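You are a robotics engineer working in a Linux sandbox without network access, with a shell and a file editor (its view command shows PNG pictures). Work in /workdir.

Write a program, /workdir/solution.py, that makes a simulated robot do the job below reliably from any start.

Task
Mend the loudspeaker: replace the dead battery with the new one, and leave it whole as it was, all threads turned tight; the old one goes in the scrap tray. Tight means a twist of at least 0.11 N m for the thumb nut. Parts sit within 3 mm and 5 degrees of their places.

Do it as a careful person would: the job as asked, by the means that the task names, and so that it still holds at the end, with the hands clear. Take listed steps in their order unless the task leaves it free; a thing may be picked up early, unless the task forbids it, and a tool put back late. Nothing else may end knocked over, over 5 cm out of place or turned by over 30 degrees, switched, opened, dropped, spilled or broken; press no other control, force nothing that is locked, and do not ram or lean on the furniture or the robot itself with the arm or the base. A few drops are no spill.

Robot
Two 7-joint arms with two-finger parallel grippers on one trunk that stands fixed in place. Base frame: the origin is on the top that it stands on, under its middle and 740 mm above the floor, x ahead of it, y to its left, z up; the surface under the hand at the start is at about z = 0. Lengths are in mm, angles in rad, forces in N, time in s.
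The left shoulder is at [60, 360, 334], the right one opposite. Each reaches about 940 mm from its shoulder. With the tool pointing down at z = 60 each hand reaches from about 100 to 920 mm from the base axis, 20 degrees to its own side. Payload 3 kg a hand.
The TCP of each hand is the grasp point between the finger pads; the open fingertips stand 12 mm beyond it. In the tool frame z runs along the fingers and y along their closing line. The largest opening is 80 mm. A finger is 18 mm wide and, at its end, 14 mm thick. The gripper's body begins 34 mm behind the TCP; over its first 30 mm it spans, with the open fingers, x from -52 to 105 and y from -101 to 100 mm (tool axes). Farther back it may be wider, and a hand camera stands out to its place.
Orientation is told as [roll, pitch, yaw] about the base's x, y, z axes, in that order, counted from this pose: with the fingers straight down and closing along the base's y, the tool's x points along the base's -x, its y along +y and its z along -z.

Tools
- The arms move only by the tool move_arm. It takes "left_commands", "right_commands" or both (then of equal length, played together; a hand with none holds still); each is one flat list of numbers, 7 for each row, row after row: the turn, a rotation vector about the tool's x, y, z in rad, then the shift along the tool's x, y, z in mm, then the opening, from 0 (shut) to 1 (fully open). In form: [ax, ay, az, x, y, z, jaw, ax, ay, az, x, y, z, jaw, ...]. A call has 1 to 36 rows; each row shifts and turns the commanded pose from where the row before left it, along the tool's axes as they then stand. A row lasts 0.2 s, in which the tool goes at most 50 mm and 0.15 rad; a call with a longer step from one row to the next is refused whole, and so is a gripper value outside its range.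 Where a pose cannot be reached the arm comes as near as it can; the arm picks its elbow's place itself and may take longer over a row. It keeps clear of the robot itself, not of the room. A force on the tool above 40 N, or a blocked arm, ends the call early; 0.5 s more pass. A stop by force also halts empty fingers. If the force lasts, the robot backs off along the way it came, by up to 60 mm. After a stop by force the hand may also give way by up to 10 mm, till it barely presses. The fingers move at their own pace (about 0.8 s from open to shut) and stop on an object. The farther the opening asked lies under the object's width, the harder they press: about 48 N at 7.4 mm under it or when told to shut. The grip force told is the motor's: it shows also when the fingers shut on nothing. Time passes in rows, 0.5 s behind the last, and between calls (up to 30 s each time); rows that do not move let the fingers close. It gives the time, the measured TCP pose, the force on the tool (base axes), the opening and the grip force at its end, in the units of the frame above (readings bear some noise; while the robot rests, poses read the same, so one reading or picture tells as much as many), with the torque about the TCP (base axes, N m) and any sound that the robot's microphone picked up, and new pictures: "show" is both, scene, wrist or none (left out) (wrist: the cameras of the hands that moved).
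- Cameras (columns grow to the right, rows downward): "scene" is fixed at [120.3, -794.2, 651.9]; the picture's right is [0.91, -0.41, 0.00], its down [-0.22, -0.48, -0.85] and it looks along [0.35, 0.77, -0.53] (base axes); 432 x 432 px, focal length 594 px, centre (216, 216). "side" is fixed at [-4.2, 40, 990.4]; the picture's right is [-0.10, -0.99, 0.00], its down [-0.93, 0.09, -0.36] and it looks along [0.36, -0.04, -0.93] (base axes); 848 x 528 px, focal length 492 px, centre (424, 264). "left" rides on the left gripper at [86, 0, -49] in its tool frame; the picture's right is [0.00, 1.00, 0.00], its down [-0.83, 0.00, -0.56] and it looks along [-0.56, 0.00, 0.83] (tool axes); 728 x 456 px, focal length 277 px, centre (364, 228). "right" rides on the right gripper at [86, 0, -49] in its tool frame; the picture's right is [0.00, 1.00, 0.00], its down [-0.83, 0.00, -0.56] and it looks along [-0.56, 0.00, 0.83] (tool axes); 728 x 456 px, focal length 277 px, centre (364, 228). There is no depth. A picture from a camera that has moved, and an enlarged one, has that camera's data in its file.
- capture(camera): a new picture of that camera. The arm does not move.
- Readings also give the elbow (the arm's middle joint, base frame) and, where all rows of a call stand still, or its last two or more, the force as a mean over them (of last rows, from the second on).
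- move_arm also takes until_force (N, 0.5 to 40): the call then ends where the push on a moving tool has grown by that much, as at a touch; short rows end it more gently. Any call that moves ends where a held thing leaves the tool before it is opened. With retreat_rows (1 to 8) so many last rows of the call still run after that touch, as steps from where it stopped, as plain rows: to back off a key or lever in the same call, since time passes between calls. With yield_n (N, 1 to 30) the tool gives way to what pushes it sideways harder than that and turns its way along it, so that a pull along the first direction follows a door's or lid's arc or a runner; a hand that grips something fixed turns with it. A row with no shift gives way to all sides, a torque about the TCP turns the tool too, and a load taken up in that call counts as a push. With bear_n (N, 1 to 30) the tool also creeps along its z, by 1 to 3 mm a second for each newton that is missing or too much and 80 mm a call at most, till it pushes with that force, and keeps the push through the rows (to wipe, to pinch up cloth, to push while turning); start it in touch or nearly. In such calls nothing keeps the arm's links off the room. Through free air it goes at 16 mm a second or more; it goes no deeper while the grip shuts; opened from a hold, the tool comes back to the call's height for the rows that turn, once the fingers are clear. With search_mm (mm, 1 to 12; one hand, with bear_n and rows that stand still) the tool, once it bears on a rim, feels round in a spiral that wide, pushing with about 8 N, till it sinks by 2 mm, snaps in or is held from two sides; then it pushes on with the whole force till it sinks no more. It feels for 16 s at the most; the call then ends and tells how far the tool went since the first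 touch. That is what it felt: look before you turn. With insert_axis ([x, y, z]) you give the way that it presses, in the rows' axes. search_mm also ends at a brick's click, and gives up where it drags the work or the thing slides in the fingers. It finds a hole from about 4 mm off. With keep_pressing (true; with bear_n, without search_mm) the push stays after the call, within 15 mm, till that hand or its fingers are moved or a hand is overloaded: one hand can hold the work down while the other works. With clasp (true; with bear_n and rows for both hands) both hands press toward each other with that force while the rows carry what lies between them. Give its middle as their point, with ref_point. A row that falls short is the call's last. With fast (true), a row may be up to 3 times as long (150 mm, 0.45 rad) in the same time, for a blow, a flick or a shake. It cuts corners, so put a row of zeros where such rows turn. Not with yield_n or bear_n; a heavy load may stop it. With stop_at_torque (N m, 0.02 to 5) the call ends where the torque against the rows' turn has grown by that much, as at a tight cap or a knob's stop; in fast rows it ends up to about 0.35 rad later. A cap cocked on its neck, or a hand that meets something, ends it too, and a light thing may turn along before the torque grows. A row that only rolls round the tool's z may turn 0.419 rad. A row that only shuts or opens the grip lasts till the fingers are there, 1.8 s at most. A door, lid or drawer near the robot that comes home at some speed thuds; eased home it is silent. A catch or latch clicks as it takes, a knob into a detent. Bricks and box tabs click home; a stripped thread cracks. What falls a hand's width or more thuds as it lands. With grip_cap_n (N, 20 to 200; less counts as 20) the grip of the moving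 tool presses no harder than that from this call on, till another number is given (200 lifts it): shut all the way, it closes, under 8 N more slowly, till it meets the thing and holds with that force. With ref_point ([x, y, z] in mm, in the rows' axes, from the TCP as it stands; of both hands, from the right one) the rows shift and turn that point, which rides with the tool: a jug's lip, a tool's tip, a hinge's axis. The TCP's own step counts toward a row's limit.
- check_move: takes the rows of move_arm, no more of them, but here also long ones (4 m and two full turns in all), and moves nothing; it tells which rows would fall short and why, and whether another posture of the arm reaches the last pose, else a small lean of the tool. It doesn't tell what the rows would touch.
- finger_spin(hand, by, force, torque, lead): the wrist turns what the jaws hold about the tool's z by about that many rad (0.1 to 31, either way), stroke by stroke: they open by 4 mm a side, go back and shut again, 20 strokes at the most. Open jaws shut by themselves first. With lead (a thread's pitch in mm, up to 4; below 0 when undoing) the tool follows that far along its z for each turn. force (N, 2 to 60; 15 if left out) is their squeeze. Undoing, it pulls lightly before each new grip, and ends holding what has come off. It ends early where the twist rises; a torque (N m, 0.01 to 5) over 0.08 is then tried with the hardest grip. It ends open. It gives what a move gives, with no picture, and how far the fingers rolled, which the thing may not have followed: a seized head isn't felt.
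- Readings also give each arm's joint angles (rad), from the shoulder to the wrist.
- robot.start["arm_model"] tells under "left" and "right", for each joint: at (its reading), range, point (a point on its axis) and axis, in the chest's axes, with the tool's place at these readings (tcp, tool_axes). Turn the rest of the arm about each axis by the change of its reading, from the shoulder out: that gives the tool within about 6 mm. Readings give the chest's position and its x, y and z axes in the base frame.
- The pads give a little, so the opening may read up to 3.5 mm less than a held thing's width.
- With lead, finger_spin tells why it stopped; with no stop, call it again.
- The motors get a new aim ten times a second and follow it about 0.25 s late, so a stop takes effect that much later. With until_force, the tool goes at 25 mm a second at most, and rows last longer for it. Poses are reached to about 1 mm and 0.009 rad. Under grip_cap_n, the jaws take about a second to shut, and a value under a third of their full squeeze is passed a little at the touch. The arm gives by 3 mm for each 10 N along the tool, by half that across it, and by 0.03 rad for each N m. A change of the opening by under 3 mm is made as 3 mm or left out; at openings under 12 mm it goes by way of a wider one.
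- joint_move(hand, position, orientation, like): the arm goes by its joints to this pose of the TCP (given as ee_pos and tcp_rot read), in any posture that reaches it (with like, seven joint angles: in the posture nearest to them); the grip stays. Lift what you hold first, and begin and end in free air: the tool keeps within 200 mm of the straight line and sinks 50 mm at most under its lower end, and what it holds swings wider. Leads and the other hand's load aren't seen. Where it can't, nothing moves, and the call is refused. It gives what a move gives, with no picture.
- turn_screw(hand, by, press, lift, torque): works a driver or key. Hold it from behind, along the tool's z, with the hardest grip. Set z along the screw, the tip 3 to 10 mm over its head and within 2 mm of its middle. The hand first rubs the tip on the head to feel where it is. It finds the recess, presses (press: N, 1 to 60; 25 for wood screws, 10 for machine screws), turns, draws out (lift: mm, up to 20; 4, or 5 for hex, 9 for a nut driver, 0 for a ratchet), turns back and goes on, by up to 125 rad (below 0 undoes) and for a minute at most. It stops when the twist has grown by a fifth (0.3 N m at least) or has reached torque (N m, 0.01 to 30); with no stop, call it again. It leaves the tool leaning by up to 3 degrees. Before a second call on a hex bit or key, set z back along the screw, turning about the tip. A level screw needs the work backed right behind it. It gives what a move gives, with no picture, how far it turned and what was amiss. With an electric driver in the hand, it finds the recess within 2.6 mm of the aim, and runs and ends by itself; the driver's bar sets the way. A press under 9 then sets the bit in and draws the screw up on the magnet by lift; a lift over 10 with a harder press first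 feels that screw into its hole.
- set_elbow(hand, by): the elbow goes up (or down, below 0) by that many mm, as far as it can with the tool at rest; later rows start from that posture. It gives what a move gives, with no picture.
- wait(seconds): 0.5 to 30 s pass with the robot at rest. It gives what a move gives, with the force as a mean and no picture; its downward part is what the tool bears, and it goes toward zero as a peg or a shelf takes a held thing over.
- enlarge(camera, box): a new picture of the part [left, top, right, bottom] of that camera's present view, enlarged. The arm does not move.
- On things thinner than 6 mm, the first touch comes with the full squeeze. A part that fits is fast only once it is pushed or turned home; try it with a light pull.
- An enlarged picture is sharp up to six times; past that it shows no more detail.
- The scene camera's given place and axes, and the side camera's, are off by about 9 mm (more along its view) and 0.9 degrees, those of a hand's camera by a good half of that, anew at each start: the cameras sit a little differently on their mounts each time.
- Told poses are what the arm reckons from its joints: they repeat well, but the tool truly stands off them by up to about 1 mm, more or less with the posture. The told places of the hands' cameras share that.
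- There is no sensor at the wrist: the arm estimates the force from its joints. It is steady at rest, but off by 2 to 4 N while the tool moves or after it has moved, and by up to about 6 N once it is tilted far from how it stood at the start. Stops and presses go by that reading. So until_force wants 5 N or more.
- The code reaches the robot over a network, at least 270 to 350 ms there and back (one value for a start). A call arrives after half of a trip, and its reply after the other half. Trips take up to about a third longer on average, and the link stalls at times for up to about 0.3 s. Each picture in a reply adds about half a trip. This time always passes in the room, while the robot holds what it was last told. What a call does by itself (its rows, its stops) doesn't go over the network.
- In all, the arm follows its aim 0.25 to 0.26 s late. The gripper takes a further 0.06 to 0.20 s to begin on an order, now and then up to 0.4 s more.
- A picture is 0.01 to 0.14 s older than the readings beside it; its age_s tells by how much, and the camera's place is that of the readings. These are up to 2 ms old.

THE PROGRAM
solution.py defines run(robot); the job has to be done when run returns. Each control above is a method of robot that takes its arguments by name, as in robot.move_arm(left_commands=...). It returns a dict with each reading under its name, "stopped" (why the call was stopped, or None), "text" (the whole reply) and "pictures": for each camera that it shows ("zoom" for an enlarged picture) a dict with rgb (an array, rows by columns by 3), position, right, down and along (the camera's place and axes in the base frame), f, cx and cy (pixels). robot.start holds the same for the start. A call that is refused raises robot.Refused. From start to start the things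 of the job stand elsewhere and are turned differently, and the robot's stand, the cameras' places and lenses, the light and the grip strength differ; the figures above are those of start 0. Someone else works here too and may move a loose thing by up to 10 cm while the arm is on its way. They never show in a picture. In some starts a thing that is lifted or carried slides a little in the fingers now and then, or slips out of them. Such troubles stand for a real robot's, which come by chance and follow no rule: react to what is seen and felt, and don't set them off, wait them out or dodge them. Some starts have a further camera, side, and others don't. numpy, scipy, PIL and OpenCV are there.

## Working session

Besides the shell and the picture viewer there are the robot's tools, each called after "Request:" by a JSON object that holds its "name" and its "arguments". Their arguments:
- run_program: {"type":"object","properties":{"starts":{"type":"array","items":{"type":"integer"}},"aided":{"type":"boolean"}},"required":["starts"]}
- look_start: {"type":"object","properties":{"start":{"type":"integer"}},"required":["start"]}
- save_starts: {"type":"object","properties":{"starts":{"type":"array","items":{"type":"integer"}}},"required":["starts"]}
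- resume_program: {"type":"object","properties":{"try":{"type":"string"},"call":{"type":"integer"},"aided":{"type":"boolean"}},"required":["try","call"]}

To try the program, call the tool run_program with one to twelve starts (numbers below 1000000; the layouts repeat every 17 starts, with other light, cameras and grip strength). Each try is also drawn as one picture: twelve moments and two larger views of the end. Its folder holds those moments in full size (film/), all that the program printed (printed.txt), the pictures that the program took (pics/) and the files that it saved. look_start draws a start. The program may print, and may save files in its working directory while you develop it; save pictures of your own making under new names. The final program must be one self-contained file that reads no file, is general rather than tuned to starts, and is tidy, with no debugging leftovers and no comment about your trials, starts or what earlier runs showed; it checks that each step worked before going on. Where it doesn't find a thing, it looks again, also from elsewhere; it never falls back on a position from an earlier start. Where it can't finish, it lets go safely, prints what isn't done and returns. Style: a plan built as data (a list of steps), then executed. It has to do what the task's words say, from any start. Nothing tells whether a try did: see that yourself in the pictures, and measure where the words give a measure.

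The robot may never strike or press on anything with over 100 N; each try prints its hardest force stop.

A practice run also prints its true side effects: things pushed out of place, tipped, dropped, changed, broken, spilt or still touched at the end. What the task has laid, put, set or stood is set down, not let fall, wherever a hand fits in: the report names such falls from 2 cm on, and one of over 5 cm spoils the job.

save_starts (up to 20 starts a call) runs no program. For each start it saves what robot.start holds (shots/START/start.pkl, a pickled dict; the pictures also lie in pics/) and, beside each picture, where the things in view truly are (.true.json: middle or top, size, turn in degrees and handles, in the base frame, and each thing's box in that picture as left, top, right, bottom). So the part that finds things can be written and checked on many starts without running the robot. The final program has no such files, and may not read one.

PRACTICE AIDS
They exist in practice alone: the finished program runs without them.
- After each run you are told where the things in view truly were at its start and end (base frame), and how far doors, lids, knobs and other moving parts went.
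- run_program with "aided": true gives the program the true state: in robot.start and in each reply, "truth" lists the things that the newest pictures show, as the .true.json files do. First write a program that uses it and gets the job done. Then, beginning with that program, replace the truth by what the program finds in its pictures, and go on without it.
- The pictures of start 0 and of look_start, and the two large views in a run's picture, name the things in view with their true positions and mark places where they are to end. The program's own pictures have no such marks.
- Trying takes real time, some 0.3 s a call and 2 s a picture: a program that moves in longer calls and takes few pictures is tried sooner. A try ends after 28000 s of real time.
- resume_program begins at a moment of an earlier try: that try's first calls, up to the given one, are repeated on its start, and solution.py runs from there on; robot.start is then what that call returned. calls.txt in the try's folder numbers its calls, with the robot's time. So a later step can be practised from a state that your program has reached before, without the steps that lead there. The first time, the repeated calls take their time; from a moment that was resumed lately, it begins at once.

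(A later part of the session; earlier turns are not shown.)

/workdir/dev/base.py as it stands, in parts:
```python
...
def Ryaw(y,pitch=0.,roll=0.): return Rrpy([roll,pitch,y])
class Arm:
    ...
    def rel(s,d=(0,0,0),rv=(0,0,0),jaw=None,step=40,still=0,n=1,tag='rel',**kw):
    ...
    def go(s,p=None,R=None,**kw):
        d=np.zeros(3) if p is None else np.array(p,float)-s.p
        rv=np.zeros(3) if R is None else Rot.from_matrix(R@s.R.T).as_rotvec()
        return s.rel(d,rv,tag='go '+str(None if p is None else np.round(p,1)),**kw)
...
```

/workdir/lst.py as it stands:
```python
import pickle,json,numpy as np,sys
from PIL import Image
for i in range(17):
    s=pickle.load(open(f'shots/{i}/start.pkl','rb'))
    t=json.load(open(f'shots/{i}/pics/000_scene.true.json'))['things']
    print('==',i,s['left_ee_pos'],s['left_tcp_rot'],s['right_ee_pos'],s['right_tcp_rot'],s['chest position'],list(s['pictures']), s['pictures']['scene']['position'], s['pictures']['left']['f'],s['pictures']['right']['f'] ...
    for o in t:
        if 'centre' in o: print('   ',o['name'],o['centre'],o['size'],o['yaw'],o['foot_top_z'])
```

Request:
{"name": "resume_program", "arguments": {"try": "015_start0", "call": 155, "aided": true}}

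```text
start 0: the program ran to its end; ended at 605 s after 24 calls; force stops 0; side effects: none; picture: runs/016_start0/film.png
truly, at the start (base frame, mm): new battery middle [201.0, -104.0, 5.0], turned -62.0 degrees; grille cover middle [318.0, 30.0, 40.0], turned -90.0 degrees; scrap tray top [366.0, -155.0, 4.0], turned -103.0 degrees; power bank sleeve middle [468.0, -425.0, 41.0], turned -90.0 degrees; leaflet middle [586.0, -18.0, 133.0], turned -95.0 degrees; upper cell spacer middle [403.0, -490.0, 12.0], turned -90.0 degrees; scrap tray middle [366.0, -155.0, 12.0], turned 77.0 degrees; round cell middle [258.0, -380.0, 36.0], turned -90.0 degrees; lower cell spacer middle [338.0, -490.0, 7.0], turned -90.0 degrees; round cell middle [258.0, -414.0, 36.0], turned -90.0 degrees; round cell middle [258.0, -448.0, 36.0], turned -90.0 degrees; round cell middle [258.0, -482.0, 36.0], turned -90.0 degrees; usb module middle [408.0, -605.0, 6.0], turned -90.0 degrees; leaflet middle [637.0, -690.0, 133.0], turned -90.0 degrees; round cell middle [258.0, -516.0, 36.0], turned -90.0 degrees
truly, at the end (base frame, mm): new battery middle [318.0, 30.0, 23.0], turned -89.0 degrees; amplifier board middle [319.0, 29.0, 34.0], turned -90.0 degrees; driver plate middle [408.0, 255.0, 8.0], turned -112.0 degrees; thumb nut middle [251.0, -20.0, 5.0], turned 79.0 degrees; thumb nut middle [318.0, -28.0, 51.0], turned -110.0 degrees; grille cover middle [201.0, 100.0, 21.0], turned -90.0 degrees; dead battery middle [366.0, -155.0, 9.0], turned -90.0 degrees; scrap tray top [366.0, -155.0, 4.0], turned -103.0 degrees; speaker back shell middle [318.0, 30.0, 28.0], turned -90.0 degrees; scrap tray middle [366.0, -155.0, 12.0], turned 77.0 degrees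; leaflet middle [586.0, -18.0, 133.0], turned -95.0 degrees; round cell middle [258.0, -380.0, 36.0], turned -90.0 degrees; round cell middle [258.0, -414.0, 36.0], turned -90.0 degrees; power bank sleeve middle [468.0, -425.0, 41.0], turned -90.0 degrees; round cell middle [258.0, -448.0, 36.0], turned -90.0 degrees
] [18.0, 17.0, 10.0] 79.0 0 [0.0, 10.0] 
    TRUE thumb nut [317.0, -27.0, 53.0] [18.0, 17.0, 10.0] -92.0 1 [48.0, 58.0] 
    TRUE speaker back shell [318.0, 30.0, 29.0] [150.0, 58.0, 50.0] -90.0 1 [3.0, 54.0] 
rel t 577.3 [318.3, -28.3, 58.7] [0.004, -0.003, 2.148] F [-0.8, -1.3, -2.7] T [0.02, 0.06, -0.11] w 16.8 46.3
    TRUE thumb nut [251.0, -20.0, 5.0] [18.0, 17.0, 10.0] 79.0 0 [0.0, 10.0] 
    TRUE thumb nut [317.0, -27.0, 53.0] [18.0, 17.0, 10.0] -104.0 1 [48.0, 58.0] 
    TRUE speaker back shell [318.0, 30.0, 29.0] [150.0, 58.0, 50.0] -90.0 1 [3.0, 55.0] 
rel t 579.5 [318.7, -28.0, 58.3] [0.003, -0.004, 2.155] F [0.4, -1.2, -2.7] T [0.06, 0.05, -0.15] w 16.8 46.8
rel t 581.1 [319.0, -28.0, 58.5] [0.002, -0.005, 2.161] F [1.0, -1.3, -2.5] T [0.08, -0.03, -0.18] w 16.8 46.9
rel t 582.7 [319.0, -28.3, 59.0] [0.002, -0.002, 2.173] F [1.6, -1.9, -2.7] T [0.04, 0.06, -0.29] w 16.8 47.1
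rel t 584.4 [318.6, -27.8, 58.8] [0.002, -0.002, 2.187] F [1.2, -2.1, -2.3] T [0.06, -0.07, -0.2] w 16.8 46.3
rel t 586.0 [318.7, -27.8, 58.7] [0.0, -0.003, 2.201] F [0.6, -1.4, -1.7] T [0.07, -0.07, -0.18] w 16.8 46.3
rel t 587.6 [319.0, -27.9, 58.4] [-0.002, -0.004, 2.209] F [0.1, -0.8, -1.3] T [0.03, -0.09, -0.09] w 16.8 46.7
rel t 589.3 [319.1, -28.0, 58.3] [-0.004, -0.003, 2.224] F [-0.1, -0.6, -1.6] T [0.01, -0.05, -0.1] w 16.8 46.6
rel t 590.9 [319.1, -28.1, 58.8] [-0.002, -0.002, 2.239] F [-0.4, -1.0, -1.7] T [-0.1, 0.01, -0.12] w 16.8 47.0
    TRUE thumb nut [251.0, -20.0, 5.0] [18.0, 17.0, 10.0] 79.0 0 [0.0, 10.0] 
    TRUE thumb nut [318.0, -27.0, 53.0] [18.0, 17.0, 10.0] -99.0 1 [48.0, 58.0] 
    TRUE speaker back shell [318.0, 30.0, 29.0] [150.0, 58.0, 50.0] -90.0 1 [3.0, 55.0] 
rel t 594.9 [318.6, -27.7, 58.3] [0.0, -0.002, 2.742] F [0.2, -0.5, -3.2] T [0.1, 0.01, -0.1] w 16.8 46.7
    TRUE thumb nut [251.0, -20.0, 5.0] [18.0, 17.0, 10.0] 79.0 0 [0.0, 10.0] 
    TRUE thumb nut [317.0, -28.0, 52.0] [18.0, 17.0, 10.0] -70.0 1 [48.0, 57.0] 
    TRUE speaker back shell [317.0, 30.0, 28.0] [150.0, 58.0, 50.0] -90.0 1 [3.0, 54.0] 
spin {'by': 2, 'lead': 0.8, 'torque': 0.2} t 603.9 [318.1, -28.2, 58.1] [0.0, 0.002, 0.738] F [-0.3, -0.1, -1.0] T [0.01, 0.07, -0.01] w 28.2 0.0
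      ['fingers rolled: 2.007', 'strokes: 2']
    TRUE thumb nut [251.0, -20.0, 5.0] [18.0, 17.0, 10.0] 79.0 0 [0.0, 10.0] 
    TRUE thumb nut [318.0, -28.0, 51.0] [18.0, 17.0, 10.0] -110.0 0 [47.0, 56.0] 
    TRUE speaker back shell [318.0, 30.0, 28.0] [150.0, 58.0, 50.0] -90.0 0 [3.0, 53.0]
```

```bash
cd /workdir; cat runs/016_start0/printed.txt | cut -c1-200 | head -12
```

```text
rel t 561.0 [319.0, -28.0, 57.8] [0.002, 0.0, 2.503] F [-0.1, -1.0, 0.7] T [0.04, 0.01, -0.08] w 17.0 47.5
rel t 562.6 [318.9, -28.2, 58.5] [0.004, 0.0, 2.496] F [-0.2, -0.5, 0.3] T [0.03, 0.02, -0.09] w 17.0 47.2
rel t 564.2 [318.8, -28.3, 58.0] [-0.002, 0.0, 2.489] F [-0.8, -0.3, 0.1] T [-0.05, 0.02, 0.0] w 17.0 47.3
rel t 565.9 [318.8, -28.4, 58.5] [0.0, 0.001, 2.48] F [-0.7, -0.8, 0.0] T [0.0, 0.0, -0.06] w 17.0 46.9
rel t 567.5 [319.2, -27.9, 58.1] [0.004, 0.002, 2.473] F [-0.8, -3.6, 0.3] T [0.02, 0.07, 0.0] w 17.0 47.0
rel t 569.1 [318.4, -28.0, 58.3] [-0.003, 0.0, 2.466] F [0.4, -1.9, 0.4] T [0.14, 0.15, -0.04] w 17.0 47.8
rel t 570.7 [318.4, -28.0, 58.2] [-0.003, 0.0, 2.459] F [0.6, -2.0, 0.0] T [0.23, 0.14, 0.0] w 17.0 47.3
rel t 572.4 [318.4, -28.1, 58.3] [-0.004, 0.0, 2.447] F [0.5, -2.0, 0.1] T [0.16, 0.13, 0.06] w 17.0 47.3
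    TRUE thumb nut [251.0, -20.0, 5.0] [18.0, 17.0, 10.0] 79.0 0 [0.0, 10.0] 
    TRUE thumb nut [317.0, -27.0, 53.0] [18.0, 17.0, 10.0] -92.0 1 [48.0, 58.0] 
    TRUE speaker back shell [318.0, 30.0, 29.0] [150.0, 58.0, 50.0] -90.0 1 [3.0, 54.0] 
rel t 577.3 [318.3, -28.3, 58.7] [0.004, -0.003, 2.148] F [-0.8, -1.3, -2.7] T [0.02, 0.06, -0.11] w 16.8 46.3
```

```bash
cd /workdir; cat dev/base.py > solution.py; cat >> solution.py <<'E'
def nut(robot):
    r=robot.capture(camera='right')
    print('      ',[(o['name'][-5:],o['centre'],o['yaw'],o['tilt']) for o in r['truth'] if ('nut' in o['name'] or 'shell' in o['name']) and o['centre'][0]>300])
def run(robot):
    R=Arm(robot,'right',0.1)
    R.go(jaw=0.33,still=1); R.go([318.3,-28,60],Ryaw(2.5)); R.go(jaw=0.0,still=1); nut(robot)
    R.rel(rv=[0,0,0.8],n=8); nut(robot)
    for T in (0.06,0.1,0.15,0.2,0.3,0.45):
        R.rel(rv=[0,0,-0.9],n=30,stop_at_torque=T); print('   T',T); nut(robot)
    R.go(jaw=0.33,still=1); R.go([318.3,-28,60],Ryaw(1.5)); R.go(jaw=0.0,still=1); nut(robot)
    for T in (0.06,0.1,0.15,0.2,0.3):
        r=R.rel(rv=[0,0,0.3],n=15,stop_at_torque=T); print('   undo T',T); nut(robot)
        if not r['stopped']: break
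E
```

```text
(no output)
```

Request:
{"name": "resume_program", "arguments": {"try": "015_start0", "call": 155, "aided": true}}

```text
start 0: the program ran to its end; ended at 618 s after 30 calls; force stops 0; side effects: sp nut1 is still touched; picture: runs/017_start0/film.png
truly, at the start (base frame, mm): new battery middle [201.0, -104.0, 5.0], turned -62.0 degrees; grille cover middle [318.0, 30.0, 40.0], turned -90.0 degrees; scrap tray top [366.0, -155.0, 4.0], turned -103.0 degrees; power bank sleeve middle [468.0, -425.0, 41.0], turned -90.0 degrees; leaflet middle [586.0, -18.0, 133.0], turned -95.0 degrees; upper cell spacer middle [403.0, -490.0, 12.0], turned -90.0 degrees; scrap tray middle [366.0, -155.0, 12.0], turned 77.0 degrees; round cell middle [258.0, -380.0, 36.0], turned -90.0 degrees; lower cell spacer middle [338.0, -490.0, 7.0], turned -90.0 degrees; round cell middle [258.0, -414.0, 36.0], turned -90.0 degrees; round cell middle [258.0, -448.0, 36.0], turned -90.0 degrees; round cell middle [258.0, -482.0, 36.0], turned -90.0 degrees; usb module middle [408.0, -605.0, 6.0], turned -90.0 degrees; leaflet middle [637.0, -690.0, 133.0], turned -90.0 degrees; round cell middle [258.0, -516.0, 36.0], turned -90.0 degrees
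truly, at the end (base frame, mm): amplifier board middle [319.0, 29.0, 34.0], turned -90.0 degrees; driver plate middle [408.0, 255.0, 8.0], turned -112.0 degrees; thumb nut middle [251.0, -20.0, 5.0], turned 79.0 degrees; thumb nut middle [318.0, -28.0, 51.0], turned -83.0 degrees; grille cover middle [201.0, 100.0, 21.0], turned -90.0 degrees; dead battery middle [366.0, -155.0, 9.0], turned -90.0 degrees; scrap tray top [366.0, -155.0, 4.0], turned -103.0 degrees; speaker back shell middle [318.0, 30.0, 28.0], turned -90.0 degrees; scrap tray middle [366.0, -155.0, 12.0], turned 77.0 degrees; leaflet middle [586.0, -18.0, 133.0], turned -95.0 degrees; power bank sleeve middle [468.0, -425.0, 41.0], turned -90.0 degrees
2.1, -1.3] T [0.21, 0.03, -0.04] w 16.3 47.9
      ['stopped in row 16 (right hand): the torque grew by the amount asked; the commanded pose is now the measured one']
   T 0.2
       [('b nut', [318.0, -28.0, 51.0], -110.0, 0), ('shell', [318.0, 30.0, 28.0], -90.0, 0)]
rel t 588.6 [317.6, -28.1, 61.5] [0.0, -0.003, 1.785] F [-1.6, -2.6, -1.7] T [0.27, -0.12, -0.07] w 16.3 48.2
      ['stopped in row 3 (right hand): the torque grew by the amount asked; the commanded pose is now the measured one']
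   T 0.3
       [('b nut', [318.0, -28.0, 51.0], -110.0, 0), ('shell', [318.0, 30.0, 28.0], -90.0, 0)]
rel t 598.7 [317.4, -27.6, 61.6] [0.0, -0.007, 0.896] F [-0.5, -1.8, 0.5] T [0.32, 0.11, 0.14] w 17.0 48.2
   T 0.45
       [('b nut', [318.0, -28.0, 51.0], -110.0, 0), ('shell', [318.0, 30.0, 28.0], -90.0, 0)]
go None t 600.6 [317.5, -27.6, 61.6] [0.0, -0.007, 0.886] F [0.0, -1.9, 0.5] T [0.29, 0.16, -0.02] w 26.9 0.0
go [318.3 -28.   60. ] t 602.6 [318.7, -27.9, 60.2] [-0.001, -0.005, 1.503] F [1.2, 0.0, -1.6] T [-0.02, 0.23, 0.01] w 26.9 0.1
go None t 604.1 [318.5, -27.9, 60.1] [-0.001, -0.005, 1.503] F [1.0, 0.4, -1.9] T [-0.01, 0.19, 0.02] w 17.0 48.4
       [('b nut', [318.0, -28.0, 51.0], -110.0, 0), ('shell', [318.0, 30.0, 28.0], -90.0, 0)]
rel t 605.9 [318.4, -28.0, 60.1] [-0.004, -0.006, 1.517] F [0.0, -0.7, -1.3] T [0.08, 0.09, 0.01] w 17.0 48.4
      ['stopped in row 3 (right hand): the torque grew by the amount asked; the commanded pose is now the measured one']
   undo T 0.06
       [('b nut', [318.0, -28.0, 51.0], -109.0, 0), ('shell', [318.0, 30.0, 28.0], -90.0, 0)]
rel t 607.6 [318.3, -28.0, 60.1] [-0.003, -0.005, 1.532] F [-0.1, -1.2, -0.3] T [0.03, 0.09, 0.02] w 17.0 48.3
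      ['stopped in row 3 (right hand): the torque grew by the amount asked; the commanded pose is now the measured one']
   undo T 0.1
       [('b nut', [318.0, -28.0, 51.0], -108.0, 0), ('shell', [318.0, 30.0, 28.0], -90.0, 0)]
rel t 611.7 [318.5, -28.0, 60.1] [-0.003, -0.005, 1.675] F [-0.6, -1.8, -0.1] T [0.15, 0.04, -0.1] w 17.0 48.1
      ['stopped in row 8 (right hand): the torque grew by the amount asked; the commanded pose is now the measured one']
   undo T 0.15
       [('b nut', [318.0, -28.0, 51.0], -100.0, 0), ('shell', [318.0, 30.0, 28.0], -90.0, 0)]
rel t 616.9 [318.6, -27.9, 60.2] [-0.004, -0.005, 1.974] F [0.2, 0.2, -2.0] T [-0.08, 0.09, -0.08] w 17.0 47.8
   undo T 0.2
       [('b nut', [318.0, -28.0, 51.0], -83.0, 0), ('shell', [318.0, 30.0, 28.0], -90.0, 0)]
```

```bash
cd /workdir; cat runs/017_start0/printed.txt | cut -c1-170 | head -28
```

```text
go None t 560.8 [318.2, -28.0, 58.5] [0.0, -0.003, 2.51] F [0.9, -0.7, 1.1] T [0.29, 0.16, -0.07] w 26.9 0.1
go [318.3 -28.   60. ] t 561.8 [317.8, -28.0, 61.6] [0.0, -0.004, 2.503] F [1.3, -0.7, -0.1] T [0.13, 0.21, -0.07] w 26.9 0.0
go None t 563.2 [318.1, -28.0, 61.6] [0.0, -0.004, 2.494] F [1.8, -0.7, -0.1] T [0.15, 0.13, -0.07] w 17.0 47.9
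       [('b nut', [317.0, -28.0, 51.0], -89.0, 0), ('shell', [318.0, 30.0, 28.0], -90.0, 0)]
rel t 566.2 [318.1, -27.5, 61.9] [0.002, 0.002, -2.987] F [0.4, -1.0, -0.3] T [0.14, 0.0, -0.04] w 17.0 47.3
       [('b nut', [317.0, -28.0, 52.0], -43.0, 0), ('shell', [317.0, 30.0, 28.0], -90.0, 0)]
rel t 573.3 [318.3, -27.6, 61.6] [0.0, -0.002, 2.707] F [2.2, -2.1, -2.5] T [0.15, 0.26, 0.0] w 17.0 47.8
      ['stopped in row 21 (right hand): the torque grew by the amount asked; the commanded pose is now the measured one']
   T 0.06
       [('b nut', [318.0, -28.0, 51.0], -76.0, 0), ('shell', [318.0, 30.0, 28.0], -90.0, 0)]
rel t 578.5 [318.0, -27.9, 61.6] [0.0, -0.002, 2.292] F [-0.1, 0.0, -1.5] T [0.13, 0.03, -0.08] w 17.0 47.6
      ['stopped in row 15 (right hand): the torque grew by the amount asked; the commanded pose is now the measured one']
   T 0.1
       [('b nut', [318.0, -28.0, 51.0], -100.0, 0), ('shell', [318.0, 30.0, 28.0], -90.0, 0)]
rel t 580.4 [318.2, -28.0, 61.6] [0.0, -0.001, 2.249] F [-0.1, 0.5, -1.8] T [-0.04, 0.02, -0.08] w 17.0 47.7
      ['stopped in row 3 (right hand): the torque grew by the amount asked; the commanded pose is now the measured one']
   T 0.15
       [('b nut', [318.0, -28.0, 51.0], -102.0, 0), ('shell', [318.0, 30.0, 28.0], -90.0, 0)]
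rel t 586.7 [317.7, -28.3, 61.5] [0.0, -0.004, 1.822] F [-0.9, -2.1, -1.3] T [0.21, 0.03, -0.04] w 16.3 47.9
      ['stopped in row 16 (right hand): the torque grew by the amount asked; the commanded pose is now the measured one']
   T 0.2
       [('b nut', [318.0, -28.0, 51.0], -110.0, 0), ('shell', [318.0, 30.0, 28.0], -90.0, 0)]
rel t 588.6 [317.6, -28.1, 61.5] [0.0, -0.003, 1.785] F [-1.6, -2.6, -1.7] T [0.27, -0.12, -0.07] w 16.3 48.2
      ['stopped in row 3 (right hand): the torque grew by the amount asked; the commanded pose is now the measured one']
   T 0.3
       [('b nut', [318.0, -28.0, 51.0], -110.0, 0), ('shell', [318.0, 30.0, 28.0], -90.0, 0)]
rel t 598.7 [317.4, -27.6, 61.6] [0.0, -0.007, 0.896] F [-0.5, -1.8, 0.5] T [0.32, 0.11, 0.14] w 17.0 48.2
   T 0.45
```

```bash
cd /workdir; ls; cat dev/base.py; cat dev/grid.py; cat solution.py | tail -60; python lst.py | head -80
```

```text
dev
lst.py
pics
runs
shots
solution.py
start0
v
import numpy as np, cv2, math
from scipy.spatial.transform import Rotation as Rot
R0=np.diag([-1.,1.,-1.]); H=math.pi/2
def Rrpy(rpy): return Rot.from_euler('xyz',rpy).as_matrix()@R0
def Ryaw(y,pitch=0.,roll=0.): return Rrpy([roll,pitch,y])
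class Arm:
    def __init__(s,robot,hand,jaw=None):
        s.robot=robot; s.hand=hand; s.take(robot.start)
        s.jaw=min(1,max(0,robot.start[hand+'_width']/80)) if jaw is None else jaw
    def take(s,r,sync=True):
        s.last=r; s.mp=np.array(r[s.hand+'_ee_pos'],float); s.mR=Rrpy(r[s.hand+'_tcp_rot'])
        if sync: s.p,s.R=s.mp.copy(),s.mR.copy()
        return r
    def spin(s,**kw):
        r=s.take(s.robot.finger_spin(hand=s.hand,**kw)); s.rep('spin %s'%kw); return r
    def rel(s,d=(0,0,0),rv=(0,0,0),jaw=None,step=40,still=0,n=1,tag='rel',**kw):
        jaw=s.jaw if jaw is None else jaw; s.jaw=jaw
        d=np.array(d,float); rv=s.R.T@np.array(rv,float); R=s.R
        n=max(n,int(math.ceil(np.linalg.norm(d)/step)),int(math.ceil(np.linalg.norm(rv)/0.14)))
        rows=[]
        for i in range(n):
            rows.append([*(rv/n),*(R.T@d/n),jaw]); R=R@Rot.from_rotvec(rv/n).as_matrix()
        rows+=[[0]*6+[jaw]]*still
        for i in range(0,len(rows),36):
            r=s.take(s.robot.move_arm(**{s.hand+'_commands':[float(x) for row in rows[i:i+36] for x in row]},**kw),False)
            if r['stopped']: break
        s.p=s.p+d; s.R=R
        if r['stopped'] or 'out of reach' in r['text'] or 'bear_n' in kw or 'yield_n' in kw: s.take(r)
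        s.rep(tag); return r
    def go(s,p=None,R=None,**kw):
        d=np.zeros(3) if p is None else np.array(p,float)-s.p
        rv=np.zeros(3) if R is None else Rot.from_matrix(R@s.R.T).as_rotvec()
        return s.rel(d,rv,tag='go '+str(None if p is None else np.round(p,1)),**kw)
    def rep(s,tag):
        r=s.last;h=s.hand
        print(tag,'t',r['time_s'],r[h+'_ee_pos'],r[h+'_tcp_rot'],'F',r[h+'_wrist_force'],'T',r[h+'_ft_torque'],'w',r[h+'_width'],r[h+'_grip_force'])
        ex=[l[:400] for l in r['text'].split('\n') if not l.startswith(('left_','right_','left j','right j','time_s','chest','stops so'))]
        if ex: print('     ',ex)
def truth(r,*names):
    for o in r.get('truth',[]):
        if (not names and not any(k in o['name'] for k in('cell','leaflet','power','usb','tray'))) or any(n in o['name'] for n in names): print('    TRUE',o['name'],o.get('centre'),o.get('size'),o['yaw'],o.get('tilt'),o.get('foot_top_z'),o.get('handles',''))
import sys,cv2,numpy as np
# usage: grid.py out ncols scale [rot] files...
out,n,sc=sys.argv[1],int(sys.argv[2]),float(sys.argv[3])
fs=sys.argv[4:]; rot=False
if fs[0]=='rot': rot=True; fs=fs[1:]
L=[]
for f in fs:
    a=cv2.imread(f)
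    if rot: a=a[::-1,::-1].copy()
    a=cv2.resize(a,None,fx=sc,fy=sc,interpolation=cv2.INTER_AREA if sc<1 else cv2.INTER_CUBIC)
    cv2.putText(a,'/'.join(f.split('/')[-3::2])[-28:],(3,12),0,0.4,(0,255,255),1)
    L.append(a)
h=max(a.shape[0] for a in L);w=max(a.shape[1] for a in L)
G=np.zeros((h*((len(L)+n-1)//n),w*n,3),np.uint8)
for k,a in enumerate(L): G[k//n*h:k//n*h+a.shape[0],k%n*w:k%n*w+a.shape[1]]=a
cv2.imwrite(out,G)
import numpy as np, cv2, math
from scipy.spatial.transform import Rotation as Rot
R0=np.diag([-1.,1.,-1.]); H=math.pi/2
def Rrpy(rpy): return Rot.from_euler('xyz',rpy).as_matrix()@R0
def Ryaw(y,pitch=0.,roll=0.): return Rrpy([roll,pitch,y])
class Arm:
    def __init__(s,robot,hand,jaw=None):
        s.robot=robot; s.hand=hand; s.take(robot.start)
        s.jaw=min(1,max(0,robot.start[hand+'_width']/80)) if jaw is None else jaw
    def take(s,r,sync=True):
        s.last=r; s.mp=np.array(r[s.hand+'_ee_pos'],float); s.mR=Rrpy(r[s.hand+'_tcp_rot'])
        if sync: s.p,s.R=s.mp.copy(),s.mR.copy()
        return r
    def spin(s,**kw):
        r=s.take(s.robot.finger_spin(hand=s.hand,**kw)); s.rep('spin %s'%kw); return r
    def rel(s,d=(0,0,0),rv=(0,0,0),jaw=None,step=40,still=0,n=1,tag='rel',**kw):
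        jaw=s.jaw if jaw is None else jaw; s.jaw=jaw
        d=np.array(d,float); rv=s.R.T@np.array(rv,float); R=s.R
        n=max(n,int(math.ceil(np.linalg.norm(d)/step)),int(math.ceil(np.linalg.norm(rv)/0.14)))
        rows=[]
        for i in range(n):
            rows.append([*(rv/n),*(R.T@d/n),jaw]); R=R@Rot.from_rotvec(rv/n).as_matrix()
        rows+=[[0]*6+[jaw]]*still
        for i in range(0,len(rows),36):
            r=s.take(s.robot.move_arm(**{s.hand+'_commands':[float(x) for row in rows[i:i+36] for x in row]},**kw),False)
            if r['stopped']: break
        s.p=s.p+d; s.R=R
        if r['stopped'] or 'out of reach' in r['text'] or 'bear_n' in kw or 'yield_n' in kw: s.take(r)
        s.rep(tag); return r
    def go(s,p=None,R=None,**kw):
        d=np.zeros(3) if p is None else np.array(p,float)-s.p
        rv=np.zeros(3) if R is None else Rot.from_matrix(R@s.R.T).as_rotvec()
        return s.rel(d,rv,tag='go '+str(None if p is None else np.round(p,1)),**kw)
    def rep(s,tag):
        r=s.last;h=s.hand
        print(tag,'t',r['time_s'],r[h+'_ee_pos'],r[h+'_tcp_rot'],'F',r[h+'_wrist_force'],'T',r[h+'_ft_torque'],'w',r[h+'_width'],r[h+'_grip_force'])
        ex=[l[:400] for l in r['text'].split('\n') if not l.startswith(('left_','right_','left j','right j','time_s','chest','stops so'))]
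        if ex: print('     ',ex)
def truth(r,*names):
    for o in r.get('truth',[]):
        if (not names and not any(k in o['name'] for k in('cell','leaflet','power','usb','tray'))) or any(n in o['name'] for n in names): print('    TRUE',o['name'],o.get('centre'),o.get('size'),o['yaw'],o.get('tilt'),o.get('foot_top_z'),o.get('handles',''))
def nut(robot):
    r=robot.capture(camera='right')
    print('      ',[(o['name'][-5:],o['centre'],o['yaw'],o['tilt']) for o in r['truth'] if ('nut' in o['name'] or 'shell' in o['name']) and o['centre'][0]>300])
def run(robot):
    R=Arm(robot,'right',0.1)
    R.go(jaw=0.33,still=1); R.go([318.3,-28,60],Ryaw(2.5)); R.go(jaw=0.0,still=1); nut(robot)
    R.rel(rv=[0,0,0.8],n=8); nut(robot)
    for T in (0.06,0.1,0.15,0.2,0.3,0.45):
        R.rel(rv=[0,0,-0.9],n=30,stop_at_torque=T); print('   T',T); nut(robot)
    R.go(jaw=0.33,still=1); R.go([318.3,-28,60],Ryaw(1.5)); R.go(jaw=0.0,still=1); nut(robot)
    for T in (0.06,0.1,0.15,0.2,0.3):
        r=R.rel(rv=[0,0,0.3],n=15,stop_at_torque=T); print('   undo T',T); nut(robot)
        if not r['stopped']: break
== 0 [619.9, 129.2, 349.8] [0.0, 0.0, 0.0] [568.0, -304.5, 280.5] [0.0, 0.0, 0.0] [0.1, -0.0, 334.0] ['scene', 'right', 'left', 'side'] [ 120.3 -794.2  651.9] 277.4 277.4 (456, 728, 3)
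    new battery [201.0, -104.0, 5.0] [50.0, 34.0, 10.0] -62.0 [0.0, 10.0]
    grille cover [318.0, 30.0, 40.0] [150.0, 58.0, 41.0] -90.0 [19.0, 60.0]
    power bank sleeve [468.0, -425.0, 41.0] [141.0, 33.0, 82.0] -90.0 [0.0, 82.0]
    leaflet [586.0, -18.0, 133.0] [420.0, 193.0, 265.0] -95.0 [0.0, 265.0]
    upper cell spacer [403.0, -490.0, 12.0] [131.0, 23.0, 24.0] -90.0 [0.0, 24.0]
    scrap tray [366.0, -155.0, 12.0] [120.0, 100.0, 24.0] 77.0 [0.0, 24.0]
    round cell [258.0, -380.0, 36.0] [18.0, 18.0, 65.0] -90.0 [3.0, 68.0]
    lower cell spacer [338.0, -490.0, 7.0] [131.0, 23.0, 14.0] -90.0 [0.0, 14.0]
    round cell [258.0, -414.0, 36.0] [18.0, 18.0, 65.0] -90.0 [3.0, 68.0]
    round cell [258.0, -448.0, 36.0] [18.0, 18.0, 65.0] -90.0 [3.0, 68.0]
    round cell [258.0, -482.0, 36.0] [18.0, 18.0, 65.0] -90.0 [3.0, 68.0]
    usb module [408.0, -605.0, 6.0] [14.0, 8.0, 12.0] -90.0 [0.0, 12.0]
    leaflet [637.0, -690.0, 133.0] [420.0, 193.0, 265.0] -90.0 [0.0, 265.0]
    round cell [258.0, -516.0, 36.0] [18.0, 18.0, 65.0] -90.0 [3.0, 68.0]
== 1 [498.2, 255.4, 272.2] [0.0, 0.0, 0.0] [600.4, -109.7, 349.6] [0.0, 0.0, 0.0] [0.1, -0.0, 334.1] ['scene', 'right', 'left', 'side'] [-9.270e+01  6.000e-01  8.804e+02] 277.4 277.4 (456, 728, 3)
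    new battery [153.0, 117.0, 5.0] [50.0, 34.0, 10.0] -145.0 [0.0, 10.0]
    grille cover [268.0, 80.0, 40.0] [150.0, 58.0, 41.0] -90.0 [19.0, 60.0]
    leaflet [509.0, 50.0, 133.0] [420.0, 193.0, 265.0] -84.0 [0.0, 265.0]
    speaker back shell [268.0, 80.0, 28.0] [150.0, 58.0, 50.0] -90.0 [3.0, 53.0]
    power bank sleeve [418.0, -375.0, 41.0] [141.0, 33.0, 82.0] -90.0 [0.0, 82.0]
== 2 [584.9, 336.9, 268.6] [0.0, 0.0, 0.002] [552.1, -166.0, 332.8] [0.0, 0.0, 0.0] [0.2, -0.1, 334.0] ['scene', 'right', 'left', 'side'] [ 182.7 -628.7  702.1] 277.4 277.4 (456, 728, 3)
    new battery [222.0, -42.0, 5.0] [50.0, 34.0, 10.0] -56.0 [0.0, 10.0]
    grille cover [318.0, 80.0, 40.0] [150.0, 58.0, 41.0] -90.0 [19.0, 60.0]
    leaflet [613.0, 176.0, 133.0] [420.0, 193.0, 265.0] -96.0 [0.0, 265.0]
    scrap tray [383.0, -162.0, 12.0] [120.0, 100.0, 24.0] -107.0 [0.0, 24.0]
    power bank sleeve [468.0, -375.0, 41.0] [141.0, 33.0, 82.0] -90.0 [0.0, 82.0]
    round cell [258.0, -330.0, 36.0] [18.0, 18.0, 65.0] -90.0 [3.0, 68.0]
== 3 [538.6, 359.2, 319.2] [0.0, 0.0, 0.0] [500.8, -165.6, 300.1] [0.002, 0.0, 0.002] [0.0, -0.2, 333.9] ['scene', 'right', 'left', 'side'] [  14.9 -628.9  582.9] 277.4 277.4 (456, 728, 3)
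    new battery [352.0, -41.0, 5.0] [50.0, 34.0, 10.0] -27.0 [0.0, 10.0]
    grille cover [318.0, 130.0, 40.0] [150.0, 58.0, 41.0] -90.0 [19.0, 60.0]
    leaflet [583.0, 198.0, 133.0] [420.0, 193.0, 265.0] -93.0 [0.0, 265.0]
    power bank sleeve [468.0, -325.0, 41.0] [141.0, 33.0, 82.0] -90.0 [0.0, 82.0]
    scrap tray [374.0, -181.0, 12.0] [120.0, 100.0, 24.0] -77.0 [0.0, 24.0]
    round cell [258.0, -280.0, 36.0] [18.0, 18.0, 65.0] -90.0 [3.0, 68.0]
    upper cell spacer [403.0, -390.0, 12.0] [131.0, 23.0, 24.0] -90.0 [0.0, 24.0]
    round cell [258.0, -314.0, 36.0] [18.0, 18.0, 65.0] -90.0 [3.0, 68.0]
    round cell [258.0, -348.0, 36.0] [18.0, 18.0, 65.0] -90.0 [3.0, 68.0]
    lower cell spacer [338.0, -390.0, 7.0] [131.0, 23.0, 14.0] -90.0 [0.0, 14.0]
    round cell [258.0, -382.0, 36.0] [18.0, 18.0, 65.0] -90.0 [3.0, 68.0]
    round cell [258.0, -416.0, 36.0] [18.0, 18.0, 65.0] -90.0 [3.0, 68.0]
    speaker back shell [318.0, 130.0, 28.0] [150.0, 58.0, 50.0] -90.0 [3.0, 53.0]
== 4 [538.2, 281.6, 265.9] [0.0, 0.002, 0.0] [599.5, -139.5, 273.9] [0.0, 0.0, 0.0] [0.1, -0.0, 333.9] ['scene', 'right', 'left', 'side'] [358.8 601.5 766.4] 277.4 277.4 (456, 728, 3)
    new battery [405.0, -39.0, 5.0] [50.0, 34.0, 10.0] -126.0 [0.0, 10.0]
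    grille cover [318.0, 130.0, 40.0] [150.0, 58.0, 41.0] -90.0 [19.0, 60.0]
    leaflet [576.0, 37.0, 133.0] [420.0, 193.0, 265.0] -83.0 [0.0, 265.0]
    power bank sleeve [468.0, -325.0, 41.0] [141.0, 33.0, 82.0] -90.0 [0.0, 82.0]
    speaker back shell [318.0, 130.0, 28.0] [150.0, 58.0, 50.0] -90.0 [3.0, 53.0]
    upper cell spacer [403.0, -390.0, 12.0] [131.0, 23.0, 24.0] -90.0 [0.0, 24.0]
    scrap tray [258.0, -100.0, 12.0] [120.0, 100.0, 24.0] -125.0 [0.0, 24.0]
    round cell [258.0, -280.0, 36.0] [18.0, 18.0, 65.0] -90.0 [3.0, 68.0]
== 5 [436.0, 491.1, 350.7] [0.0, 0.0, 0.002] [616.3, 56.9, 254.4] [0.0, 0.0, 0.0] [0.1, -0.0, 334.1] ['scene', 'right', 'left', 'side'] [-142.1 -151.7  816.5] 277.4 277.4 (456, 728, 3)
    new battery [151.0, 48.0, 5.0] [50.0, 34.0, 10.0] 158.0 [0.0, 10.0]
    grille cover [318.0, 230.0, 40.0] [150.0, 58.0, 41.0] -90.0 [19.0, 60.0]
    leaflet [561.0, 303.0, 133.0] [420.0, 193.0, 265.0] -95.0 [0.0, 265.0]
    power bank sleeve [468.0, -225.0, 41.0] [141.0, 33.0, 82.0] -90.0 [0.0, 82.0]
    speaker back shell [318.0, 230.0, 28.0] [150.0, 58.0, 50.0] -90.0 [3.0, 53.0]
    scrap tray [264.0, -37.0, 12.0] [120.0, 100.0, 24.0] -3.0 [0.0, 24.0]
== 6 [516.0, 430.1, 272.8] [0.0, 0.002, 0.0] [524.6, -38.6, 286.5] [0.0, -0.002, 0.002] [-0.0, -0.1, 334.2] ['scene', 'right', 'left', 'side'] [ -73.3 -296.8  812.8] 277.4 277.4 (456, 728, 3)
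    new battery [353.0, 155.0, 5.0] [50.0, 34.0, 10.0] 175.0 [0.0, 10.0]
    grille cover [268.0, 130.0, 40.0] [150.0, 58.0, 41.0] -90.0 [19.0, 60.0]
    leaflet [535.0, 140.0, 133.0] [420.0, 193.0, 265.0] -93.0 [0.0, 265.0]
    scrap tray [257.0, -97.0, 12.0] [120.0, 100.0, 24.0] 76.0 [0.0, 24.0]
    power bank sleeve [418.0, -325.0, 41.0] [141.0, 33.0, 82.0] -90.0 [0.0, 82.0]
    speaker back shell [268.0, 130.0, 28.0] [150.0, 58.0, 50.0] -90.0 [3.0, 53.0]
== 7 [589.3, 271.7, 336.3] [0.0, 0.0, 0.0] [553.1, -190.1, 264.5] [0.0, 0.0, 0.0] [0.1, -0.1, 333.8] ['scene', 'right', 'left', 'side'] [-85.7 -14.  888.1] 277.4 277.4 (456, 728, 3)
    new battery [355.0, 6.0, 5.0] [50.0, 34.0, 10.0] 64.0 [0.0, 10.0]
    grille cover [268.0, 80.0, 40.0] [150.0, 58.0, 41.0] -90.0 [19.0, 60.0]
    leaflet [514.0, 119.0, 133.0] [420.0, 193.0, 265.0] -93.0 [0.0, 265.0]
    power bank sleeve [418.0, -375.0, 41.0] [141.0, 33.0, 82.0] -90.0 [0.0, 82.0]
    scrap tray [324.0, -130.0, 12.0] [120.0, 100.0, 24.0] 73.0 [0.0, 24.0]
    upper cell spacer [353.0, -440.0, 12.0] [131.0, 23.0, 24.0] -90.0 [0.0, 24.0]
    round cell [208.0, -330.0, 36.0] [18.0, 18.0, 65.0] -90.0 [3.0, 68.0]
    lower cell spacer [288.0, -440.0, 7.0] [131.0, 23.0, 14.0] -90.0 [0.0, 14.0]
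    round cell [208.0, -364.0, 36.0] [18.0, 18.0, 65.0] -90.0 [3.0, 68.0]
== 8 [545.9, 272.3, 317.9] [0.0, 0.002, 0.002] [498.0, -210.1, 276.7] [0.0, 0.002, 0.0] [0.1, 0.1, 334.1] ['scene', 'right', 'left', 'side'] [  19.5 -636.2  771.3] 277.4 277.4 (456, 728, 3)
    new battery [226.0, 200.0, 5.0] [50.0, 34.0, 10.0] 66.0 [0.0, 10.0]
    grille cover [318.0, 30.0, 40.0] [150.0, 58.0, 41.0] -90.0 [19.0, 60.0]
    scrap tray [381.0, -280.0, 12.0] [120.0, 100.0, 24.0] -87.0 [0.0, 24.0]
    leaflet [523.0, 60.0, 133.0] [420.0, 193.0, 265.0] -88.0 [0.0, 265.0]
```

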